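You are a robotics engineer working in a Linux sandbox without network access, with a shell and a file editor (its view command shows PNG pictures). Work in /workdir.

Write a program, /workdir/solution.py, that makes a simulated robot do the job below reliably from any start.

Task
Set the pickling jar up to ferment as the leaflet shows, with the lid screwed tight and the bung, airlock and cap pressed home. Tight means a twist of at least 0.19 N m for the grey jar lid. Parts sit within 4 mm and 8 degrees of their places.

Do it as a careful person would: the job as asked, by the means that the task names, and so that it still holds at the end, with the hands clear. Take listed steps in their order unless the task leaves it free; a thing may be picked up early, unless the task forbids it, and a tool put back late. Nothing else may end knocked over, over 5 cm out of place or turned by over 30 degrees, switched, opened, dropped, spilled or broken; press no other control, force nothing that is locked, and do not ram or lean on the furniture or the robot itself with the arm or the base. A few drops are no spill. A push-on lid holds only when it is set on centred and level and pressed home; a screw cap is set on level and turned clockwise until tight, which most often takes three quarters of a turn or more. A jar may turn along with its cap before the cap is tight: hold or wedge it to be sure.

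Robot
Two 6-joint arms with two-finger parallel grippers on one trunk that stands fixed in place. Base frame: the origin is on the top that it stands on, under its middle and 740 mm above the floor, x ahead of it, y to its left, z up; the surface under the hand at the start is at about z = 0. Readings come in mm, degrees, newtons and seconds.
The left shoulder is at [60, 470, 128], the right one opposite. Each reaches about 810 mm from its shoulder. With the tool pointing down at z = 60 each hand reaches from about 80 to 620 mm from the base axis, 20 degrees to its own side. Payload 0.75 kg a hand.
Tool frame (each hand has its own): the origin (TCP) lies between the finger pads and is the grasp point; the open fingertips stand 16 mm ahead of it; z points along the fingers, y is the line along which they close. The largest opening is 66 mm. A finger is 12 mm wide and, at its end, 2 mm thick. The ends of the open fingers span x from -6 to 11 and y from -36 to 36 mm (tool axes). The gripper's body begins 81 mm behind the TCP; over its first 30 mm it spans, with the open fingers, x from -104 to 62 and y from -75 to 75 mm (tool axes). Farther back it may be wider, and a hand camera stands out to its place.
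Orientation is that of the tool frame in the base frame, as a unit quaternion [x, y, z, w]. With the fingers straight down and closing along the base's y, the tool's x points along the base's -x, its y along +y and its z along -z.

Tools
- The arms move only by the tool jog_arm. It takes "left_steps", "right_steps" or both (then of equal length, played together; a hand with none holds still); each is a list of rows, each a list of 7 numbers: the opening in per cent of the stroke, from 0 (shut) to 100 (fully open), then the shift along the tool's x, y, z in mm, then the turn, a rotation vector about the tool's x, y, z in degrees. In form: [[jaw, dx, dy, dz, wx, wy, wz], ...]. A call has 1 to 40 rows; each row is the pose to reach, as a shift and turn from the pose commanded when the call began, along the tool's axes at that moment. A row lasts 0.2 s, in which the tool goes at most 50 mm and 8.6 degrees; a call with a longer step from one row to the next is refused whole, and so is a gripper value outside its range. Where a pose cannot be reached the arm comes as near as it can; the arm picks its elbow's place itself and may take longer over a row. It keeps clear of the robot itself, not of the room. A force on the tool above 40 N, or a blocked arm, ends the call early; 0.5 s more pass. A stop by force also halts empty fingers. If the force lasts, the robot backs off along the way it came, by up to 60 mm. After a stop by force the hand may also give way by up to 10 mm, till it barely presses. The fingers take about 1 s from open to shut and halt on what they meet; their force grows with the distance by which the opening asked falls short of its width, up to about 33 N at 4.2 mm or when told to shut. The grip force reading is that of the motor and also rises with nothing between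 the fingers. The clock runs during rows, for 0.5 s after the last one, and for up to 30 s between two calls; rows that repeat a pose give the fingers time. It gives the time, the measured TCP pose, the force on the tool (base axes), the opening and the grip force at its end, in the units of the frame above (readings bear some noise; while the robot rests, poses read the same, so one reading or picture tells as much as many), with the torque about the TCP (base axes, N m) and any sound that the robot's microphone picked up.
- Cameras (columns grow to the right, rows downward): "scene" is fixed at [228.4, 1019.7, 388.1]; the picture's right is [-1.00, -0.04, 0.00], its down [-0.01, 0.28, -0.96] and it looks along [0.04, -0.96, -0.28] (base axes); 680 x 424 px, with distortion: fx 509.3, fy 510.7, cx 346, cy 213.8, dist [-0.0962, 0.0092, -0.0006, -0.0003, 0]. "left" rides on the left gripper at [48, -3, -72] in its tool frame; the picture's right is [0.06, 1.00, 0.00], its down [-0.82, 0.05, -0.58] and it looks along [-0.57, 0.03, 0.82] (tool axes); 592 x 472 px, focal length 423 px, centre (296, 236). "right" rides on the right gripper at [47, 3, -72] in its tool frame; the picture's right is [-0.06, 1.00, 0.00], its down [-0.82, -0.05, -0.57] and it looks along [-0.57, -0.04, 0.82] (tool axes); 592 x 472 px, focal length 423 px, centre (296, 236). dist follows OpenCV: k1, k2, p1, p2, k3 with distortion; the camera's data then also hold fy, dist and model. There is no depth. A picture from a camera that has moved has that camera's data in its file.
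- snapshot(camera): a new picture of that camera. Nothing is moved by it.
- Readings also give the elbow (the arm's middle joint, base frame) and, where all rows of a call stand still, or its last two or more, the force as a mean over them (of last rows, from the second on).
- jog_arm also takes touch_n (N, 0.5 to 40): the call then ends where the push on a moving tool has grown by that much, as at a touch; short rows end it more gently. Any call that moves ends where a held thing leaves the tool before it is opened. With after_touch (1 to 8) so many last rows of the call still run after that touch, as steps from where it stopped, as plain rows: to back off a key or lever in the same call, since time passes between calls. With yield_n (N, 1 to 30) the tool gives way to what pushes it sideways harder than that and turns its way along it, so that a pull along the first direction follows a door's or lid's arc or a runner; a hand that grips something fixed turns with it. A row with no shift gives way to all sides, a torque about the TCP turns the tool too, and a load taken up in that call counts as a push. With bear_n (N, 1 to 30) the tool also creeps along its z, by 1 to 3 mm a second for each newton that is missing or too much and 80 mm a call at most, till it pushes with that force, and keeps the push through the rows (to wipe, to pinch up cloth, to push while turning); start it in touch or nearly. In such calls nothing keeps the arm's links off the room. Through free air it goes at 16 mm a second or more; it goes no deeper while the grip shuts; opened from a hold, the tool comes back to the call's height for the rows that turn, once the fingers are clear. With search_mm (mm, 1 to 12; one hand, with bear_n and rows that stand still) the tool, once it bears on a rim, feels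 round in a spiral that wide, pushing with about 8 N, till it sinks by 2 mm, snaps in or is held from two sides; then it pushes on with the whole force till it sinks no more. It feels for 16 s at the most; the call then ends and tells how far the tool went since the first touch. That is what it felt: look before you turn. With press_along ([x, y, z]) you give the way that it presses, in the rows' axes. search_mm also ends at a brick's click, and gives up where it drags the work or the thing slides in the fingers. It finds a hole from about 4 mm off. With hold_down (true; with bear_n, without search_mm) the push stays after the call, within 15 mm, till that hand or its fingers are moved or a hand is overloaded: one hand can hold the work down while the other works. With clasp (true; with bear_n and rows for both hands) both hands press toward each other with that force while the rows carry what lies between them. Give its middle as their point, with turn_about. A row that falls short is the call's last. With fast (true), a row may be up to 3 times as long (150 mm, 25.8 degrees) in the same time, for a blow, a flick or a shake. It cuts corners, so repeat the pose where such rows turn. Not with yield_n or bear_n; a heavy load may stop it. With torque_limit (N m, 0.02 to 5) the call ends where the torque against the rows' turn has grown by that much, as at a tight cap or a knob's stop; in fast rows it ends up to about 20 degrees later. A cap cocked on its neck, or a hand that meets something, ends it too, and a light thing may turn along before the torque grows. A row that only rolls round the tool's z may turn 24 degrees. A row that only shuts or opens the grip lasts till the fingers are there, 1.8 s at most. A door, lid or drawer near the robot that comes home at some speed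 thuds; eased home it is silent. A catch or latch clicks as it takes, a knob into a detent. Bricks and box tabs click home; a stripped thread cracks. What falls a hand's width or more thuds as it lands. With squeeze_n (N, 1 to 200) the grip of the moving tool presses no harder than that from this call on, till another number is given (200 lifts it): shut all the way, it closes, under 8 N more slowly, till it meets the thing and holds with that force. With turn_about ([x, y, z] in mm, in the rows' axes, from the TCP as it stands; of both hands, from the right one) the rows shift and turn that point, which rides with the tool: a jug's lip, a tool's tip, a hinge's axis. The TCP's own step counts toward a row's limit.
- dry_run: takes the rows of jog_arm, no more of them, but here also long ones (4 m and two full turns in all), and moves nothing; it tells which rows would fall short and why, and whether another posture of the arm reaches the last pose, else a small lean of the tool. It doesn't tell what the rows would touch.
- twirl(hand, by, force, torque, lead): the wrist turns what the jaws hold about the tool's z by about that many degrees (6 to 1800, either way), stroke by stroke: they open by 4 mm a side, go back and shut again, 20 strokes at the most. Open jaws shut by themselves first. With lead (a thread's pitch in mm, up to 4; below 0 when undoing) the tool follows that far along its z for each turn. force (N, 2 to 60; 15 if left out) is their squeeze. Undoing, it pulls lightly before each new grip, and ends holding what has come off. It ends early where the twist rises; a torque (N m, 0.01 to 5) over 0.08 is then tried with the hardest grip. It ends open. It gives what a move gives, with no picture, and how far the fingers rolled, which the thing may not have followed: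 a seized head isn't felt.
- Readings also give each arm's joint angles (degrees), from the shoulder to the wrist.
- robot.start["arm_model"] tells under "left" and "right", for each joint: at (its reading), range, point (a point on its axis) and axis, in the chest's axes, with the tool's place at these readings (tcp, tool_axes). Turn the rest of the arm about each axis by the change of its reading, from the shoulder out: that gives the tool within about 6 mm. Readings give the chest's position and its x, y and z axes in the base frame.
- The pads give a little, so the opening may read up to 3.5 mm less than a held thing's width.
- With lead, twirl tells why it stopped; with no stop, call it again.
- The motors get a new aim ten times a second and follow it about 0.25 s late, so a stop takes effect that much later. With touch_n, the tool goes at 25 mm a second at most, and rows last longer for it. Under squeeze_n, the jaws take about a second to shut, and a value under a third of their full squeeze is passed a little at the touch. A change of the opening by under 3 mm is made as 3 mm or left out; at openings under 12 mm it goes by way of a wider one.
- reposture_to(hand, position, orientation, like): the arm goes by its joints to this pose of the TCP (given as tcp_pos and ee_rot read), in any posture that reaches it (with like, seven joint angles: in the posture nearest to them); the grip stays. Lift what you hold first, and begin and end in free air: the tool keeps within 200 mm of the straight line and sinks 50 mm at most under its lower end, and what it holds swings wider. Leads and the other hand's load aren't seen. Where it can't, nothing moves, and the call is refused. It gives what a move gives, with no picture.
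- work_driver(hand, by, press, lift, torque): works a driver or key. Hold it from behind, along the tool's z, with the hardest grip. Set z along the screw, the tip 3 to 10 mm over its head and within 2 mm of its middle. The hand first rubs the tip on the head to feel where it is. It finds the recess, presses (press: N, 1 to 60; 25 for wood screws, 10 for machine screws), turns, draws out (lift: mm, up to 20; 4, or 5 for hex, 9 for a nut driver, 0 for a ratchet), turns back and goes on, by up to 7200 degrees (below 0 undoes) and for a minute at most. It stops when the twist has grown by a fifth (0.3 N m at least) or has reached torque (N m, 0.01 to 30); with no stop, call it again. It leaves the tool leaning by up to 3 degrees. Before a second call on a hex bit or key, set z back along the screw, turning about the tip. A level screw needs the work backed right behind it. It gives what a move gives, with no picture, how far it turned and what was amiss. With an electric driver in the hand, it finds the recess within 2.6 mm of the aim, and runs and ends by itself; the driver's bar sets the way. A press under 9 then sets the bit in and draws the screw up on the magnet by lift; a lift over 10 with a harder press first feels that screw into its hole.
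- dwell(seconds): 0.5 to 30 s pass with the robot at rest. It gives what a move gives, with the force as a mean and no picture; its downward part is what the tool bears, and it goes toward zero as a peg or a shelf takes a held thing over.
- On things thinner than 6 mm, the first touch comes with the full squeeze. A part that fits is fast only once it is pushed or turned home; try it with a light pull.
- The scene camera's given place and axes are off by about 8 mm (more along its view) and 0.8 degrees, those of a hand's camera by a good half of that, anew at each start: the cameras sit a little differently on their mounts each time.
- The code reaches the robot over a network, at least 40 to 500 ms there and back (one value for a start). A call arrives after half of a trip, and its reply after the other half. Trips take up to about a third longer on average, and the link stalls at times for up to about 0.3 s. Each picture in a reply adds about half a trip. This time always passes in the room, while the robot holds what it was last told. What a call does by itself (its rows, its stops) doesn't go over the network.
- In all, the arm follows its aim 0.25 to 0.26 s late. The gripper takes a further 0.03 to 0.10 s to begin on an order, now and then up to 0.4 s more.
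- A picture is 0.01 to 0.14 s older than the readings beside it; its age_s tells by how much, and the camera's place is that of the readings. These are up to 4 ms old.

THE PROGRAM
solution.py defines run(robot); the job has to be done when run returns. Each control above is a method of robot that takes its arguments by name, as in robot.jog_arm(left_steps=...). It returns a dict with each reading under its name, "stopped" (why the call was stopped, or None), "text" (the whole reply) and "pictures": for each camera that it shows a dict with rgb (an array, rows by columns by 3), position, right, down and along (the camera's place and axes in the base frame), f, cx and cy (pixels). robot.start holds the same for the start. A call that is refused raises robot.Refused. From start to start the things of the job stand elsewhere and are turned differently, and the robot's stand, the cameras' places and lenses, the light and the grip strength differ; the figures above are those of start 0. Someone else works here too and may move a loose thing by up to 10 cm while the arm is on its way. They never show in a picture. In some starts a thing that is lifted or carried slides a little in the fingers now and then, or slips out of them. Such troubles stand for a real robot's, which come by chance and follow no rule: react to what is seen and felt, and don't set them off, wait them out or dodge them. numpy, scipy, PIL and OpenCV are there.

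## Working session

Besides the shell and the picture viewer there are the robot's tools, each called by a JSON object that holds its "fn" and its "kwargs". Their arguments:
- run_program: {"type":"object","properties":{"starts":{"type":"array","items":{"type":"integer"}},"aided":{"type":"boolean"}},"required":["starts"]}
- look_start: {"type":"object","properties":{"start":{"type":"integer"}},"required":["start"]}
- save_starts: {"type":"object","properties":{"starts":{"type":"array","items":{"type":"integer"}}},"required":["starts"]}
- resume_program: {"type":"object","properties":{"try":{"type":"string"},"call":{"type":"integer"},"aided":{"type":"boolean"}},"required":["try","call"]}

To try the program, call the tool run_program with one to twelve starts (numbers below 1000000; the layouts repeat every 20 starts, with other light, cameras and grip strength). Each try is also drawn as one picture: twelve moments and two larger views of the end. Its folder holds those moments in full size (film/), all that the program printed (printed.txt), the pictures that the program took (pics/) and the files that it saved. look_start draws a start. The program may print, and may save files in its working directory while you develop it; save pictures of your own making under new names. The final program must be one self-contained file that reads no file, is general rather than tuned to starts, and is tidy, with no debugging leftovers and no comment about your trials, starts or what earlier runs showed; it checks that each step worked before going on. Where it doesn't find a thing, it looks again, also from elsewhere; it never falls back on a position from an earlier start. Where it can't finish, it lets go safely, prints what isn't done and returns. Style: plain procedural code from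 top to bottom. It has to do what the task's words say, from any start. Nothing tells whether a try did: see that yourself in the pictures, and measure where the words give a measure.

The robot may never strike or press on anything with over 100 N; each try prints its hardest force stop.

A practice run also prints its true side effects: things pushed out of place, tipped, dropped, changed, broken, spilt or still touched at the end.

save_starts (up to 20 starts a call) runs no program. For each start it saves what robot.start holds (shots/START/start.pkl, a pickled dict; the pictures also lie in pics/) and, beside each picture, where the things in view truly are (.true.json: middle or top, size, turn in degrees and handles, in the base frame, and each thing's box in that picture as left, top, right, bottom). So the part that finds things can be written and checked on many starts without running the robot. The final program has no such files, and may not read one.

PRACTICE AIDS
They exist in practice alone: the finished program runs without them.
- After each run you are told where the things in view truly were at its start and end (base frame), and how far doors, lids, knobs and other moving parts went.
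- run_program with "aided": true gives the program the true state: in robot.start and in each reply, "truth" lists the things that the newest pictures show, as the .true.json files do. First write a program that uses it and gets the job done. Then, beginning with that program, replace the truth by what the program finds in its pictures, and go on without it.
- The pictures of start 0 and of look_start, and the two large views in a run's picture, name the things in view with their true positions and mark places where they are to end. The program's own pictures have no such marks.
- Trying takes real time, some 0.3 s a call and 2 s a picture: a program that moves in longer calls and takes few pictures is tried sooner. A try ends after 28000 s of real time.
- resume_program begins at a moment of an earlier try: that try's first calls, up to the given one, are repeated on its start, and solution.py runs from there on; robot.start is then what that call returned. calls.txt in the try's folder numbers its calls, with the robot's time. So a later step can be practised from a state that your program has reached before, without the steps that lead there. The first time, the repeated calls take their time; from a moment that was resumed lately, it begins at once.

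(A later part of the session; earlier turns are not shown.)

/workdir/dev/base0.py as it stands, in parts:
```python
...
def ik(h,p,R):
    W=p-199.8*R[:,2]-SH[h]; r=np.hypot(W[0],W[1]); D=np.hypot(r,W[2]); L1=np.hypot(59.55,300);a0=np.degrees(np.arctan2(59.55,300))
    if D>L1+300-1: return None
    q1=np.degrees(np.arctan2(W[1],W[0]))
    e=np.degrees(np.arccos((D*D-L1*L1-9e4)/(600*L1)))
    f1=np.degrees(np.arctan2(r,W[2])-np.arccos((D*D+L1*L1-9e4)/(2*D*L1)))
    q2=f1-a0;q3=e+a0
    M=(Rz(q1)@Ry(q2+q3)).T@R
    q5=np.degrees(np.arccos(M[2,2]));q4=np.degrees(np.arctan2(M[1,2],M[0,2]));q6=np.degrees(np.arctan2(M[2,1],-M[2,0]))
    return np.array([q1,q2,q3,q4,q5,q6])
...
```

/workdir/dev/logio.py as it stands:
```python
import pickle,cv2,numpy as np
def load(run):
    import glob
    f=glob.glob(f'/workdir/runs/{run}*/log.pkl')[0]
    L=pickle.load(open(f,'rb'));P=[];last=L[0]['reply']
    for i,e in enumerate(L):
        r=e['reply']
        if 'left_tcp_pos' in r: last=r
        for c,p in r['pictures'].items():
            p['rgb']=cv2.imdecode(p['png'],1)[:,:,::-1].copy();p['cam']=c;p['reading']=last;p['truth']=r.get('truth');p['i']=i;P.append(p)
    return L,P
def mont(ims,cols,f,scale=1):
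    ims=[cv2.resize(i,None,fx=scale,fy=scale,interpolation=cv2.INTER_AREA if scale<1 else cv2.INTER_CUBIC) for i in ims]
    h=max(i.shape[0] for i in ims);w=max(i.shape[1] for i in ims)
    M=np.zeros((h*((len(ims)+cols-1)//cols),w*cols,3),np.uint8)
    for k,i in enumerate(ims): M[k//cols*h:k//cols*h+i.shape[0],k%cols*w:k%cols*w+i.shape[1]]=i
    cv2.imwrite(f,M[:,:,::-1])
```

{"fn": "run_program", "kwargs": {"starts": [20,21,22,23,24,25,26,27,28,29], "aided": true}}

```text
start 20: the program ran to its end; ended at 29 s after 19 calls; force stops 0; side effects: none; picture: runs/007_start20/film.png
truly, at the start (base frame, mm): pickling jar middle [193.0, -58.0, 63.0], turned -125.0 degrees; white press plate middle [176.0, 158.0, 18.0], turned 108.0 degrees; stoneware weight middle [183.0, 353.0, 8.0], turned 118.0 degrees; stoneware weight middle [384.0, 418.0, 8.0], turned 0.0 degrees; green batch collar middle [405.0, 259.0, 8.0], turned -139.0 degrees; blue float middle [359.0, 82.0, 17.0], turned -22.0 degrees; grey jar lid middle [514.0, -74.0, 25.0], turned -166.0 degrees; orange rubber bung middle [367.0, -273.0, 12.0], turned -130.0 degrees; clear airlock middle [307.0, 20.0, 18.0], turned -46.0 degrees; red airlock cap middle [265.0, -244.0, 8.0], turned -18.0 degrees; leaflet middle [630.0, 323.0, 133.0], turned -94.0 degrees
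truly, at the end (base frame, mm): pickling jar middle [193.0, -58.0, 63.0], turned -125.0 degrees; white press plate middle [176.0, 158.0, 18.0], turned 108.0 degrees; stoneware weight middle [183.0, 353.0, 8.0], turned 118.0 degrees; stoneware weight middle [384.0, 418.0, 8.0], turned 0.0 degrees; green batch collar middle [405.0, 259.0, 8.0], turned -139.0 degrees; blue float middle [359.0, 82.0, 17.0], turned -22.0 degrees; grey jar lid middle [514.0, -74.0, 25.0], turned -166.0 degrees; orange rubber bung middle [367.0, -273.0, 12.0], turned -130.0 degrees; clear airlock middle [307.0, 20.0, 18.0], turned -46.0 degrees; red airlock cap middle [265.0, -244.0, 8.0], turned -18.0 degrees; leaflet middle [630.0, 323.0, 133.0], turned -94.0 degrees
53.8782057762146

start 21: the program ran to its end; ended at 19 s after 19 calls; force stops 0; side effects: none; picture: runs/007_start21/film.png
truly, at the start (base frame, mm): pickling jar middle [166.0, -29.0, 63.0], turned 177.0 degrees; white press plate middle [260.0, 130.0, 18.0], turned 24.0 degrees; stoneware weight middle [63.0, 198.0, 8.0], turned -91.0 degrees; stoneware weight middle [203.0, 380.0, 8.0], turned -137.0 degrees; green batch collar middle [214.0, 248.0, 8.0], turned 164.0 degrees; blue float middle [77.0, -216.0, 17.0], turned 165.0 degrees; grey jar lid middle [367.0, 3.0, 25.0], turned -10.0 degrees; orange rubber bung middle [221.0, -300.0, 12.0], turned -77.0 degrees; clear airlock middle [212.0, -155.0, 18.0], turned -104.0 degrees; red airlock cap middle [469.0, -113.0, 8.0], turned -102.0 degrees; leaflet middle [559.0, 315.0, 133.0], turned -91.0 degrees
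truly, at the end (base frame, mm): pickling jar middle [166.0, -29.0, 63.0], turned 177.0 degrees; white press plate middle [260.0, 130.0, 18.0], turned 24.0 degrees; stoneware weight middle [63.0, 198.0, 8.0], turned -91.0 degrees; stoneware weight middle [203.0, 380.0, 8.0], turned -137.0 degrees; green batch collar middle [214.0, 248.0, 8.0], turned 164.0 degrees; blue float middle [77.0, -216.0, 17.0], turned 165.0 degrees; grey jar lid middle [367.0, 3.0, 25.0], turned -10.0 degrees; orange rubber bung middle [221.0, -300.0, 12.0], turned -77.0 degrees; clear airlock middle [212.0, -155.0, 18.0], turned -104.0 degrees; red airlock cap middle [469.0, -113.0, 8.0], turned -102.0 degrees; leaflet middle [559.0, 315.0, 133.0], turned -91.0 degrees
40.572213649749756

start 22: the program ran to its end; ended at 24 s after 19 calls; force stops 0; side effects: none; picture: runs/007_start22/film.png
truly, at the start (base frame, mm): pickling jar middle [309.0, 3.0, 63.0], turned 105.0 degrees; white press plate middle [110.0, 148.0, 18.0], turned 64.0 degrees; stoneware weight middle [349.0, 422.0, 8.0], turned -38.0 degrees; stoneware weight middle [265.0, 414.0, 8.0], turned 63.0 degrees; green batch collar middle [280.0, 213.0, 8.0], turned 98.0 degrees; blue float middle [194.0, -37.0, 17.0], turned 109.0 degrees; grey jar lid middle [484.0, -5.0, 25.0], turned 27.0 degrees; clear airlock middle [506.0, 191.0, 18.0], turned 160.0 degrees; red airlock cap middle [369.0, 135.0, 8.0], turned -105.0 degrees; leaflet middle [539.0, 473.0, 133.0], turned -103.0 degrees
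truly, at the end (base frame, mm): pickling jar middle [309.0, 3.0, 63.0], turned 105.0 degrees; white press plate middle [110.0, 148.0, 18.0], turned 64.0 degrees; stoneware weight middle [349.0, 422.0, 8.0], turned -38.0 degrees; stoneware weight middle [265.0, 414.0, 8.0], turned 63.0 degrees; green batch collar middle [280.0, 213.0, 8.0], turned 98.0 degrees; blue float middle [194.0, -37.0, 17.0], turned 109.0 degrees; grey jar lid middle [484.0, -5.0, 25.0], turned 27.0 degrees; clear airlock middle [506.0, 191.0, 18.0], turned 160.0 degrees; red airlock cap middle [369.0, 135.0, 8.0], turned -105.0 degrees; leaflet middle [539.0, 473.0, 133.0], turned -103.0 degrees
44.840702295303345

start 23: the program ran to its end; ended at 19 s after 19 calls; force stops 0; side effects: none; picture: runs/007_start23/film.png
truly, at the start (base frame, mm): pickling jar middle [141.0, -3.0, 63.0], turned -82.0 degrees; white press plate middle [198.0, 187.0, 18.0], turned 3.0 degrees; stoneware weight middle [494.0, 7.0, 8.0], turned 90.0 degrees; stoneware weight middle [327.0, 246.0, 8.0], turned 70.0 degrees; green batch collar middle [220.0, 382.0, 8.0], turned -68.0 degrees; blue float middle [241.0, -357.0, 17.0], turned 62.0 degrees; grey jar lid middle [326.0, -276.0, 25.0], turned -4.0 degrees; orange rubber bung middle [288.0, 72.0, 12.0], turned -175.0 degrees; clear airlock middle [200.0, -237.0, 18.0], turned 31.0 degrees; red airlock cap middle [346.0, 3.0, 8.0], turned -51.0 degrees; leaflet middle [574.0, 315.0, 133.0], turned -91.0 degrees
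truly, at the end (base frame, mm): pickling jar middle [141.0, -3.0, 63.0], turned -82.0 degrees; white press plate middle [198.0, 187.0, 18.0], turned 3.0 degrees; stoneware weight middle [494.0, 7.0, 8.0], turned 90.0 degrees; stoneware weight middle [327.0, 246.0, 8.0], turned 70.0 degrees; green batch collar middle [220.0, 382.0, 8.0], turned -68.0 degrees; blue float middle [241.0, -357.0, 17.0], turned 62.0 degrees; grey jar lid middle [326.0, -276.0, 25.0], turned -4.0 degrees; orange rubber bung middle [288.0, 72.0, 12.0], turned -175.0 degrees; clear airlock middle [200.0, -237.0, 18.0], turned 31.0 degrees; red airlock cap middle [346.0, 3.0, 8.0], turned -51.0 degrees; leaflet middle [574.0, 315.0, 133.0], turned -91.0 degrees
41.16959500312805

start 24: the program ran to its end; ended at 19 s after 19 calls; force stops 0; side effects: none; picture: runs/007_start24/film.png
truly, at the start (base frame, mm): pickling jar middle [344.0, 35.0, 63.0], turned 112.0 degrees; white press plate middle [234.0, 376.0, 18.0], turned 148.0 degrees; stoneware weight middle [286.0, 203.0, 8.0], turned -161.0 degrees; stoneware weight middle [407.0, 209.0, 8.0], turned 104.0 degrees; green batch collar middle [188.0, 60.0, 8.0], turned 104.0 degrees; blue float middle [574.0, -166.0, 17.0], turned -16.0 degrees; grey jar lid middle [165.0, -142.0, 25.0], turned -39.0 degrees; orange rubber bung middle [468.0, -299.0, 12.0], turned 55.0 degrees; clear airlock middle [241.0, -313.0, 18.0], turned -77.0 degrees; red airlock cap middle [483.0, -41.0, 8.0], turned 161.0 degrees; leaflet middle [610.0, 252.0, 133.0], turned -103.0 degrees
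truly, at the end (base frame, mm): pickling jar middle [344.0, 35.0, 63.0], turned 112.0 degrees; white press plate middle [234.0, 376.0, 18.0], turned 148.0 degrees; stoneware weight middle [286.0, 203.0, 8.0], turned -161.0 degrees; stoneware weight middle [407.0, 209.0, 8.0], turned 104.0 degrees; green batch collar middle [188.0, 60.0, 8.0], turned 104.0 degrees; blue float middle [574.0, -166.0, 17.0], turned -16.0 degrees; grey jar lid middle [165.0, -142.0, 25.0], turned -39.0 degrees; orange rubber bung middle [468.0, -299.0, 12.0], turned 55.0 degrees; clear airlock middle [241.0, -313.0, 18.0], turned -77.0 degrees; red airlock cap middle [483.0, -41.0, 8.0], turned 161.0 degrees; leaflet middle [610.0, 252.0, 133.0], turned -103.0 degrees
41.189019441604614

start 25: the program ran to its end; ended at 26 s after 19 calls; force stops 0; side effects: none; picture: runs/007_start25/film.png
truly, at the start (base frame, mm): pickling jar middle [162.0, -132.0, 63.0], turned -178.0 degrees; white press plate middle [237.0, 83.0, 18.0], turned -39.0 degrees; stoneware weight middle [271.0, 272.0, 8.0], turned 145.0 degrees; stoneware weight middle [31.0, 99.0, 8.0], turned 20.0 degrees; green batch collar middle [418.0, 186.0, 8.0], turned -72.0 degrees; blue float middle [305.0, -178.0, 17.0], turned 172.0 degrees; grey jar lid middle [396.0, -77.0, 25.0], turned 135.0 degrees; orange rubber bung middle [279.0, -100.0, 12.0], turned 68.0 degrees; clear airlock middle [123.0, 47.0, 18.0], turned -26.0 degrees; red airlock cap middle [408.0, 38.0, 8.0], turned -53.0 degrees; leaflet middle [597.0, 254.0, 133.0], turned -91.0 degrees
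truly, at the end (base frame, mm): pickling jar middle [162.0, -132.0, 63.0], turned -178.0 degrees; white press plate middle [237.0, 83.0, 18.0], turned -39.0 degrees; stoneware weight middle [271.0, 272.0, 8.0], turned 145.0 degrees; stoneware weight middle [31.0, 99.0, 8.0], turned 20.0 degrees; green batch collar middle [418.0, 186.0, 8.0], turned -72.0 degrees; blue float middle [305.0, -178.0, 17.0], turned 172.0 degrees; grey jar lid middle [396.0, -77.0, 25.0], turned 135.0 degrees; orange rubber bung middle [279.0, -100.0, 12.0], turned 68.0 degrees; clear airlock middle [123.0, 47.0, 18.0], turned -26.0 degrees; red airlock cap middle [408.0, 38.0, 8.0], turned -53.0 degrees; leaflet middle [597.0, 254.0, 133.0], turned -91.0 degrees
49.04289722442627

start 26: the program ran to its end; ended at 47 s after 41 calls; force stops 0; side effects: none; picture: runs/007_start26/film.png
truly, at the start (base frame, mm): pickling jar middle [584.0, -114.0, 63.0], turned -121.0 degrees; white press plate middle [218.0, 232.0, 18.0], turned -155.0 degrees; stoneware weight middle [493.0, 86.0, 8.0], turned 7.0 degrees; stoneware weight middle [450.0, 222.0, 8.0], turned -130.0 degrees; green batch collar middle [349.0, 125.0, 8.0], turned -56.0 degrees; blue float middle [329.0, -92.0, 17.0], turned 94.0 degrees; grey jar lid middle [154.0, -117.0, 25.0], turned -161.0 degrees; orange rubber bung middle [275.0, -167.0, 12.0], turned 49.0 degrees; clear airlock middle [244.0, 85.0, 18.0], turned -33.0 degrees; red airlock cap middle [375.0, -16.0, 8.0], turned 42.0 degrees; leaflet middle [611.0, 357.0, 133.0], turned -90.0 degrees
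truly, at the end (base frame, mm): pickling jar middle [584.0, -114.0, 63.0], turned -121.0 degrees; white press plate middle [218.0, 232.0, 18.0], turned -155.0 degrees; stoneware weight middle [493.0, 86.0, 8.0], turned 7.0 degrees; stoneware weight middle [450.0, 222.0, 8.0], turned -130.0 degrees; green batch collar middle [349.0, 125.0, 8.0], turned -56.0 degrees; blue float middle [329.0, -92.0, 17.0], turned 94.0 degrees; grey jar lid middle [154.0, -117.0, 25.0], turned -161.0 degrees; orange rubber bung middle [275.0, -167.0, 12.0], turned 49.0 degrees; clear airlock middle [244.0, 85.0, 18.0], turned -33.0 degrees; red airlock cap middle [375.0, -16.0, 8.0], turned 42.0 degrees; leaflet middle [611.0, 357.0, 133.0], turned -90.0 degrees
clock: 45.9
left_tcp_pos: [251.5, 196.1, 240.2]
left_ee_rot: [0.349, 0.937, 0.01, -0.015]
left_contact_force: [3.8, -5.9, 3.3]
left_ft_torque: [0.14, 0.07, -0.02]
left_opening: 66.0
left_gripper_force: 0.0
left_joint angles: [55.1, -3.4, 0.0, 91.7, 0.0, 93.8, 14.2]
left_elbow: [84.1, 436.1, 431.0]
right_tcp_pos: [269.3, -101.4,  2.0337259769439697
clock: 46.8
left_tcp_pos: [259.8, 207.3, 244.4]
left_ee_rot: [0.343, 0.939, 0.013, -0.018]
left_contact_force: [0.1, -0.5, -4.1]
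left_ft_torque: [-0.11, -0.06, 0.03]
left_opening: 66.0
left_gripper_force: 0.1
left_joint angles: [52.8, -3.9, 0.0, 91.5, -0.1, 95.0, 12.6]
left_elbow: [84.1, 439.1, 431.0]
right_tcp_pos: [269.4, -101 2.007345676422119
89.34245944023132

start 27: the program ran to its end; ended at 26 s after 19 calls; force stops 0; side effects: none; picture: runs/007_start27/film.png
truly, at the start (base frame, mm): pickling jar middle [266.0, -40.0, 63.0], turned -19.0 degrees; white press plate middle [218.0, 137.0, 18.0], turned -23.0 degrees; stoneware weight middle [172.0, 243.0, 8.0], turned 28.0 degrees; stoneware weight middle [364.0, 386.0, 8.0], turned 120.0 degrees; green batch collar middle [339.0, 271.0, 8.0], turned 146.0 degrees; blue float middle [183.0, -316.0, 17.0], turned 101.0 degrees; grey jar lid middle [152.0, -214.0, 25.0], turned 31.0 degrees; orange rubber bung middle [491.0, -233.0, 12.0], turned 114.0 degrees; clear airlock middle [512.0, 52.0, 18.0], turned -57.0 degrees; red airlock cap middle [452.0, -39.0, 8.0], turned 81.0 degrees; leaflet middle [548.0, 343.0, 133.0], turned -84.0 degrees
truly, at the end (base frame, mm): pickling jar middle [266.0, -40.0, 63.0], turned -19.0 degrees; white press plate middle [218.0, 137.0, 18.0], turned -23.0 degrees; stoneware weight middle [172.0, 243.0, 8.0], turned 28.0 degrees; stoneware weight middle [364.0, 386.0, 8.0], turned 120.0 degrees; green batch collar middle [339.0, 271.0, 8.0], turned 146.0 degrees; blue float middle [183.0, -316.0, 17.0], turned 101.0 degrees; grey jar lid middle [152.0, -214.0, 25.0], turned 31.0 degrees; orange rubber bung middle [491.0, -233.0, 12.0], turned 114.0 degrees; clear airlock middle [512.0, 52.0, 18.0], turned -57.0 degrees; red airlock cap middle [452.0, -39.0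, 8.0], turned 81.0 degrees; leaflet middle [548.0, 343.0, 133.0], turned -84.0 degrees
51.19428277015686

start 28: the program crashed; ended at 0 s after 0 calls; force stops 0; side effects: none; picture: runs/007_start28/film.png
truly, at the start (base frame, mm): pickling jar middle [329.0, 168.0, 63.0], turned 155.0 degrees; stoneware weight middle [106.0, 290.0, 8.0], turned -62.0 degrees; stoneware weight middle [265.0, 352.0, 8.0], turned -149.0 degrees; green batch collar middle [279.0, -10.0, 8.0], turned -65.0 degrees; blue float middle [114.0, 64.0, 17.0], turned 36.0 degrees; grey jar lid middle [518.0, 48.0, 25.0], turned -137.0 degrees; orange rubber bung middle [454.0, -122.0, 12.0], turned -109.0 degrees; clear airlock middle [141.0, -246.0, 18.0], turned 25.0 degrees; red airlock cap middle [237.0, -177.0, 8.0], turned -24.0 degrees; leaflet middle [603.0, 407.0, 133.0], turned -91.0 degrees
truly, at the end (base frame, mm): pickling jar middle [329.0, 168.0, 63.0], turned 155.0 degrees; stoneware weight middle [106.0, 290.0, 8.0], turned -62.0 degrees; stoneware weight middle [265.0, 352.0, 8.0], turned -149.0 degrees; green batch collar middle [279.0, -10.0, 8.0], turned -65.0 degrees; blue float middle [114.0, 64.0, 17.0], turned 36.0 degrees; grey jar lid middle [518.0, 48.0, 25.0], turned -137.0 degrees; orange rubber bung middle [454.0, -122.0, 12.0], turned -109.0 degrees; clear airlock middle [141.0, -246.0, 18.0], turned 25.0 degrees; red airlock cap middle [237.0, -177.0, 8.0], turned -24.0 degrees; leaflet middle [603.0, 407.0, 133.0], turned -91.0 degrees
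0.0034236907958984375
Traceback (most recent call last):
  File "solution.py", line 82, in run
    goq(Q)
    ~~~^^^
  File "solution.py", line 64, in goq
    PR=[fk(h,q0[h]+(q-q0[h])*t) for t in np.linspace(0,1,11)]
                    ~^~~~~~
TypeError: unsupported operand type(s) for -: 'float' and 'NoneType'

start 29: the program ran to its end; ended at 46 s after 41 calls; force stops 0; side effects: none; picture: runs/007_start29/film.png
truly, at the start (base frame, mm): pickling jar middle [300.0, 46.0, 63.0], turned -93.0 degrees; white press plate middle [298.0, 202.0, 18.0], turned 101.0 degrees; stoneware weight middle [398.0, 261.0, 8.0], turned -120.0 degrees; stoneware weight middle [436.0, 97.0, 8.0], turned -171.0 degrees; green batch collar middle [463.0, 391.0, 8.0], turned 22.0 degrees; blue float middle [569.0, 72.0, 17.0], turned -8.0 degrees; grey jar lid middle [178.0, -265.0, 25.0], turned 12.0 degrees; orange rubber bung middle [284.0, -103.0, 12.0], turned -11.0 degrees; clear airlock middle [503.0, -66.0, 18.0], turned 169.0 degrees; red airlock cap middle [349.0, -214.0, 8.0], turned 108.0 degrees; leaflet middle [640.0, 394.0, 133.0], turned -89.0 degrees
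truly, at the end (base frame, mm): pickling jar middle [300.0, 46.0, 63.0], turned -93.0 degrees; white press plate middle [298.0, 202.0, 18.0], turned 101.0 degrees; stoneware weight middle [398.0, 261.0, 8.0], turned -120.0 degrees; stoneware weight middle [436.0, 97.0, 8.0], turned -171.0 degrees; green batch collar middle [463.0, 391.0, 8.0], turned 22.0 degrees; blue float middle [569.0, 72.0, 17.0], turned -8.0 degrees; grey jar lid middle [178.0, -265.0, 25.0], turned 12.0 degrees; clear airlock middle [503.0, -66.0, 18.0], turned 169.0 degrees; leaflet middle [640.0, 394.0, 133.0], turned -89.0 degrees
clock: 44.7
left_tcp_pos: [252.2, 196.7, 241.1]
left_ee_rot: [0.344, 0.939, 0.01, -0.014]
left_contact_force: [5.0, -5.8, 3.4]
left_ft_torque: [0.17, 0.08, -0.01]
left_opening: 66.0
left_gripper_force: 0.0
left_joint angles: [54.9, -3.5, 0.0, 91.7, 0.0, 93.8, 14.6]
left_elbow: [83.0, 437.0, 430.9]
right_tcp_pos: [269.4, -102.9,  2.500357151031494
clock: 45.6
left_tcp_pos: [260.0, 208.3, 245.6]
left_ee_rot: [0.342, 0.939, 0.011, -0.016]
left_contact_force: [-0.7, -0.2, -5.3]
left_ft_torque: [-0.16, -0.12, 0.0]
left_opening: 66.0
left_gripper_force: 0.1
left_joint angles: [52.6, -4.1, 0.0, 91.5, 0.0, 94.9, 12.5]
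left_elbow: [82.9, 440.0, 432.0]
right_tcp_pos: [269.4, -103. 1.9281792640686035
93.96680855751038
```

```bash
cd /workdir; sed -i 's/    if D>L1+300-1: return None/    if D>L1+300+3: return None\n    D=min(D,L1+299.9)/' dev/base0.py; cat dev/base0.py dev/exp4.py > solution.py; python3 -c "
import sys;sys.path.insert(0,'dev')
from logio import *
L,P=load('007_start26');P=P[3:]
mont([p['rgb'] for p in P[0:12:2]+P[1:12:2]],4,'tmp/a.png',.7)
mont([cv2.convertScaleAbs(P[i]['rgb'],alpha=1.6) for i in (13,17,19,22,23)],3,'tmp/b.png',1)
print([ (p['cam'],p['reading'][p['cam']+'_opening']) for p in P[12:]])"
```

```text
[('left', 50.1), ('right', 50.1), ('left', 33.0), ('right', 33.0), ('left', 17.0), ('right', 17.0), ('left', 0.0), ('right', 0.0), ('left', 66.0), ('right', 66.0), ('right', 66.0), ('right', 66.0)]
```

View /workdir/tmp/a.png

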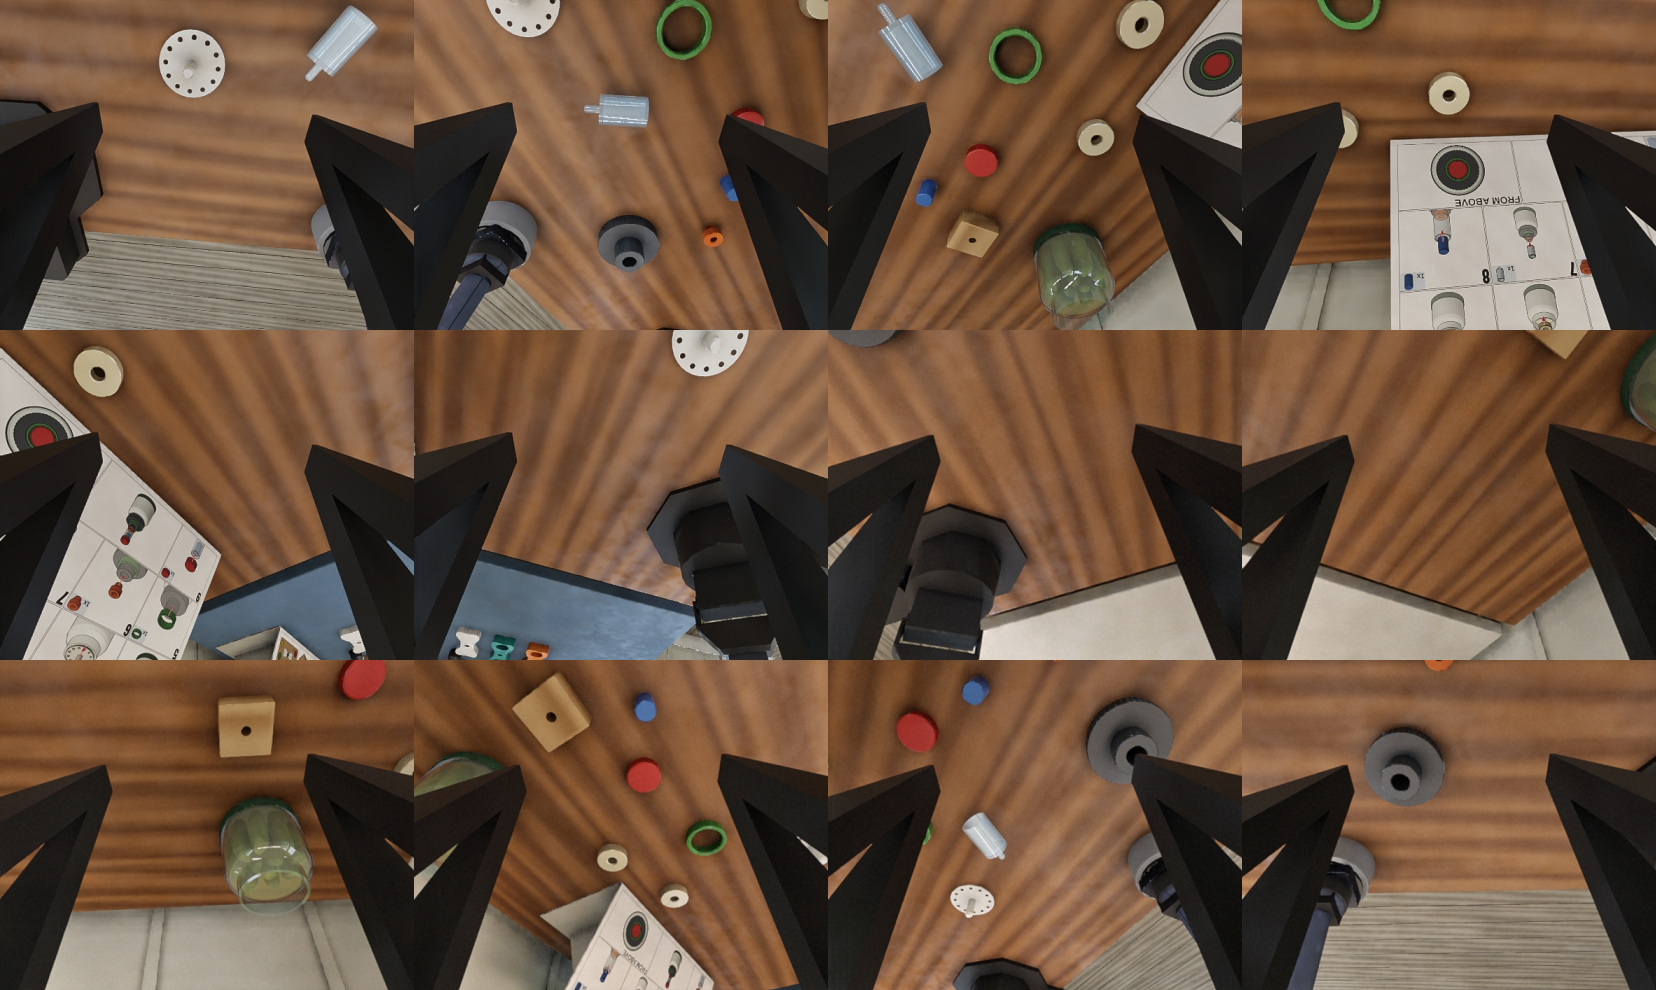

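View /workdir/tmp/b.png

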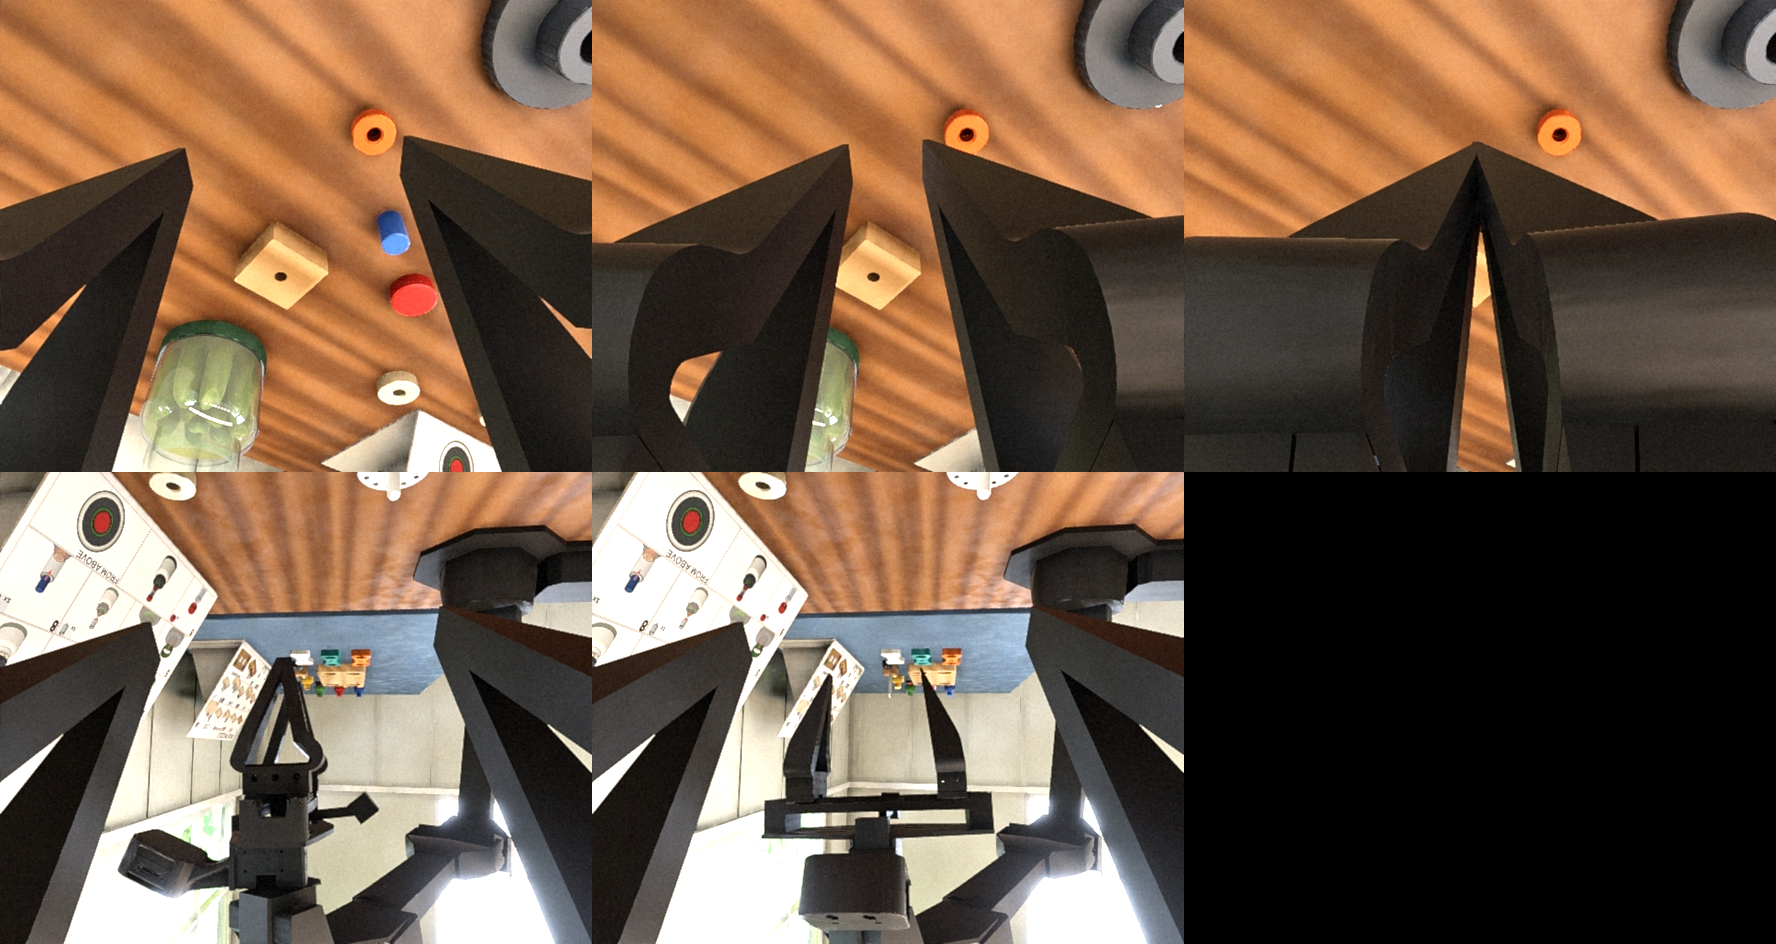

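```bash
cd /workdir; ls; ls dev runs tmp; cat dev/base0.py; cat dev/exp4.py
```

```text
dev
pics
runs
shots
solution.py
start0
tmp
dev:
an1.py
an2.py
an3.py
base0.py
exp1.py
exp2.py
exp3.py
exp4.py
fit0.py
fit1.py
fit2.py
kin.py
logio.py

runs:
002_start3
003_start0
004_start0
005_start0
006_start14
006_start17
006_start5
007_start20
007_start21
007_start22
007_start23
007_start24
007_start25
007_start26
007_start27
007_start28
007_start29

tmp:
a.png
b.png
cams005.pkl
cams006_start14.pkl
cams006_start17.pkl
cams006_start5.pkl
layouts.py
m_left0.png
m_left1.png
m_right0.png
m_right1.png
m_scene0.png
m_scene1.png
o1
o2
import numpy as np, pickle, cv2, time
from scipy.spatial.transform import Rotation as Rot
np.set_printoptions(precision=2,suppress=True,linewidth=200)
def rv(v): return Rot.from_rotvec(v,degrees=True).as_matrix()
def logR(R): return Rot.from_matrix(R).as_rotvec(degrees=True)
def Rz(a): return rv([0,0,a])
def Ry(a): return rv([0,a,0])
SH={'left':np.array([60,470,128.]),'right':np.array([60,-470,128.])}
SG={'left':np.array([-1,1,1,-1,1,-1.]),'right':np.ones(6)}
LINK=[np.zeros(3),np.array([59.55,0,300]),np.array([0,0,200.]),np.array([0,0,100.]),np.array([0,0,104.8]),np.array([0,0,95.])]
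AX=np.array([[0,0,1],[0,1,0],[0,1,0],[0,0,1],[0,1,0],[0,0,1.]])
def fk(h,q,full=False):
    p=SH[h].copy();R=np.eye(3);P=[];A=[]
    for j in range(6):
        P.append(p);A.append(R@AX[j]);R=R@rv(AX[j]*q[j]);p=p+R@LINK[j]
    return (p,R,np.array(P),np.array(A)) if full else (p,R)
def ik(h,p,R):
    W=p-199.8*R[:,2]-SH[h]; r=np.hypot(W[0],W[1]); D=np.hypot(r,W[2]); L1=np.hypot(59.55,300);a0=np.degrees(np.arctan2(59.55,300))
    if D>L1+300+3: return None
    D=min(D,L1+299.9)
    q1=np.degrees(np.arctan2(W[1],W[0]))
    e=np.degrees(np.arccos((D*D-L1*L1-9e4)/(600*L1)))
    f1=np.degrees(np.arctan2(r,W[2])-np.arccos((D*D+L1*L1-9e4)/(2*D*L1)))
    q2=f1-a0;q3=e+a0
    M=(Rz(q1)@Ry(q2+q3)).T@R
    q5=np.degrees(np.arccos(M[2,2]));q4=np.degrees(np.arctan2(M[1,2],M[0,2]));q6=np.degrees(np.arctan2(M[2,1],-M[2,0]))
    return np.array([q1,q2,q3,q4,q5,q6])
def pose(r,h): return np.array(r[h+'_tcp_pos'],float), Rot.from_quat(r[h+'_ee_rot']).as_matrix()
def joints(r,h): return np.array(r[h+'_joint angles'])[[0,1,3,4,5,6]]*SG[h]
DOWN=Ry(180)
def tool(yaw,tilt=0): return Rz(yaw)@Ry(180-tilt)
class Log:
    def __init__(s,robot):
        s.robot=robot;s.log=[];s.start=robot.start;s.Refused=robot.Refused;s.add('start',{},robot.start)
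    def add(s,n,k,r):
        e={a:b for a,b in r.items() if a!='pictures'}
        e['pictures']={c:{**{a:b for a,b in p.items() if a!='rgb'},'png':cv2.imencode('.png',p['rgb'][:,:,::-1])[1]} for c,p in r.get('pictures',{}).items()}
        s.log.append(dict(call=n,args=k,reply=e))
    def __getattr__(s,n):
        def f(**k):
            r=getattr(s.robot,n)(**k);s.add(n,k,r);return r
        return f
    def note(s,**k): s.log[-1].update(k)
    def save(s): pickle.dump(s.log,open('log.pkl','wb'))
class Arm:
    def __init__(s,robot):
        s.robot=robot;s.r=robot.start;s.cmd={h:pose(robot.start,h) for h in SH};s.jaw={h:100 for h in SH}
    def go(s,h,p,R,jaw=None,step=30,hold=0,quiet=False,**k):
        if jaw is not None: s.jaw[h]=jaw
        p0,R0=s.cmd[h];p=np.array(p,float)
        d=R0.T@(p-p0); w=logR(R0.T@R)
        n=int(max(1,np.ceil(np.linalg.norm(d)/step),np.ceil(np.linalg.norm(w)/7)))
        rows=[[s.jaw[h],*(d*min(i,n)/n),*(w*min(i,n)/n)] for i in range(1,n+1+hold)]
        r=s.robot.jog_arm(**{h+'_steps':rows},**k)
        s.cmd[h]=(p,R); s.robot.note(hand=h,cmd=s.cmd[h])
        pm,Rm=pose(r,h)
        if not quiet or r['stopped']: print('go',h,p,'err',pm-p,logR(Rm@R.T),r['stopped'],r[h+'_contact_force'],r[h+'_opening'])
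        s.r=r
        return r
def run(robot):
    robot=Log(robot);A=Arm(robot);t0=time.time()
    def goq(Q,hold=1,jaw=100):
        n=1;q0={h:ik(h,*A.cmd[h]) for h in Q}
        for h,q in Q.items():
            PR=[fk(h,q0[h]+(q-q0[h])*t) for t in np.linspace(0,1,11)]
            n=max(n,int(np.ceil(max(max(np.linalg.norm(a[0]-b[0])/40,np.linalg.norm(logR(a[1].T@b[1]))/8) for a,b in zip(PR,PR[1:]))*10)))
        done=0
        while done<n:
            m=min(n-done,20);k={}
            for h,q in Q.items():
                p0,R0=A.cmd[h];rr=[]
                for i in range(done+1,done+m+1):
                    p,R=fk(h,q0[h]+(q-q0[h])*i/n);rr.append([jaw,*(R0.T@(p-p0)),*logR(R0.T@R)])
                if done+m==n: rr+=[rr[-1]]*hold
                k[h+'_steps']=rr;A.cmd[h]=(p,R)
            r=robot.jog_arm(**k);robot.note(cmds=dict(A.cmd));done+=m
            if r['stopped']: print(r['stopped'])
    try:
        for al,ar in zip((-180,-120,-60,0,55,110),(-110,-55,0,60,120,180)):
            Q={}
            for h,s,a in(('left',1,al),('right',-1,ar)):
                Q[h]=ik(h,np.array([300,s*190,280])+Rz(a)@[50,0,0],tool(a))
            goq(Q)
            for h in SH: robot.snapshot(camera=h)
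        if robot.start['left_tcp_pos'][0]>335:
            goq({'left':ik('left',np.array([250,260,230]),tool(-40)),'right':ik('right',np.array([250,-260,230]),tool(40))})
            for jaw in(75,50,25,0,100):
                robot.jog_arm(left_steps=[[jaw,0,0,0,0,0,0]]*3,right_steps=[[jaw,0,0,0,0,0,0]]*3)
                for h in SH: robot.snapshot(camera=h)
            for yaw in(0,-90):
                goq({'left':ik('left',np.array([300,110,250]),tool(yaw)),'right':ik('right',np.array([270,-100,270]),tool(85,48))})
                robot.snapshot(camera='right')
            for d in ([0,0,0],[10,10,10]):
                p=np.array([250,200,250.])+d;t=time.time()
                r=robot.reposture_to(hand='left',position=list(p),orientation=list(Rot.from_matrix(tool(-40)).as_quat()));print(r['text'][:330],time.time()-t)
    finally: robot.save();print(time.time()-t0)
```

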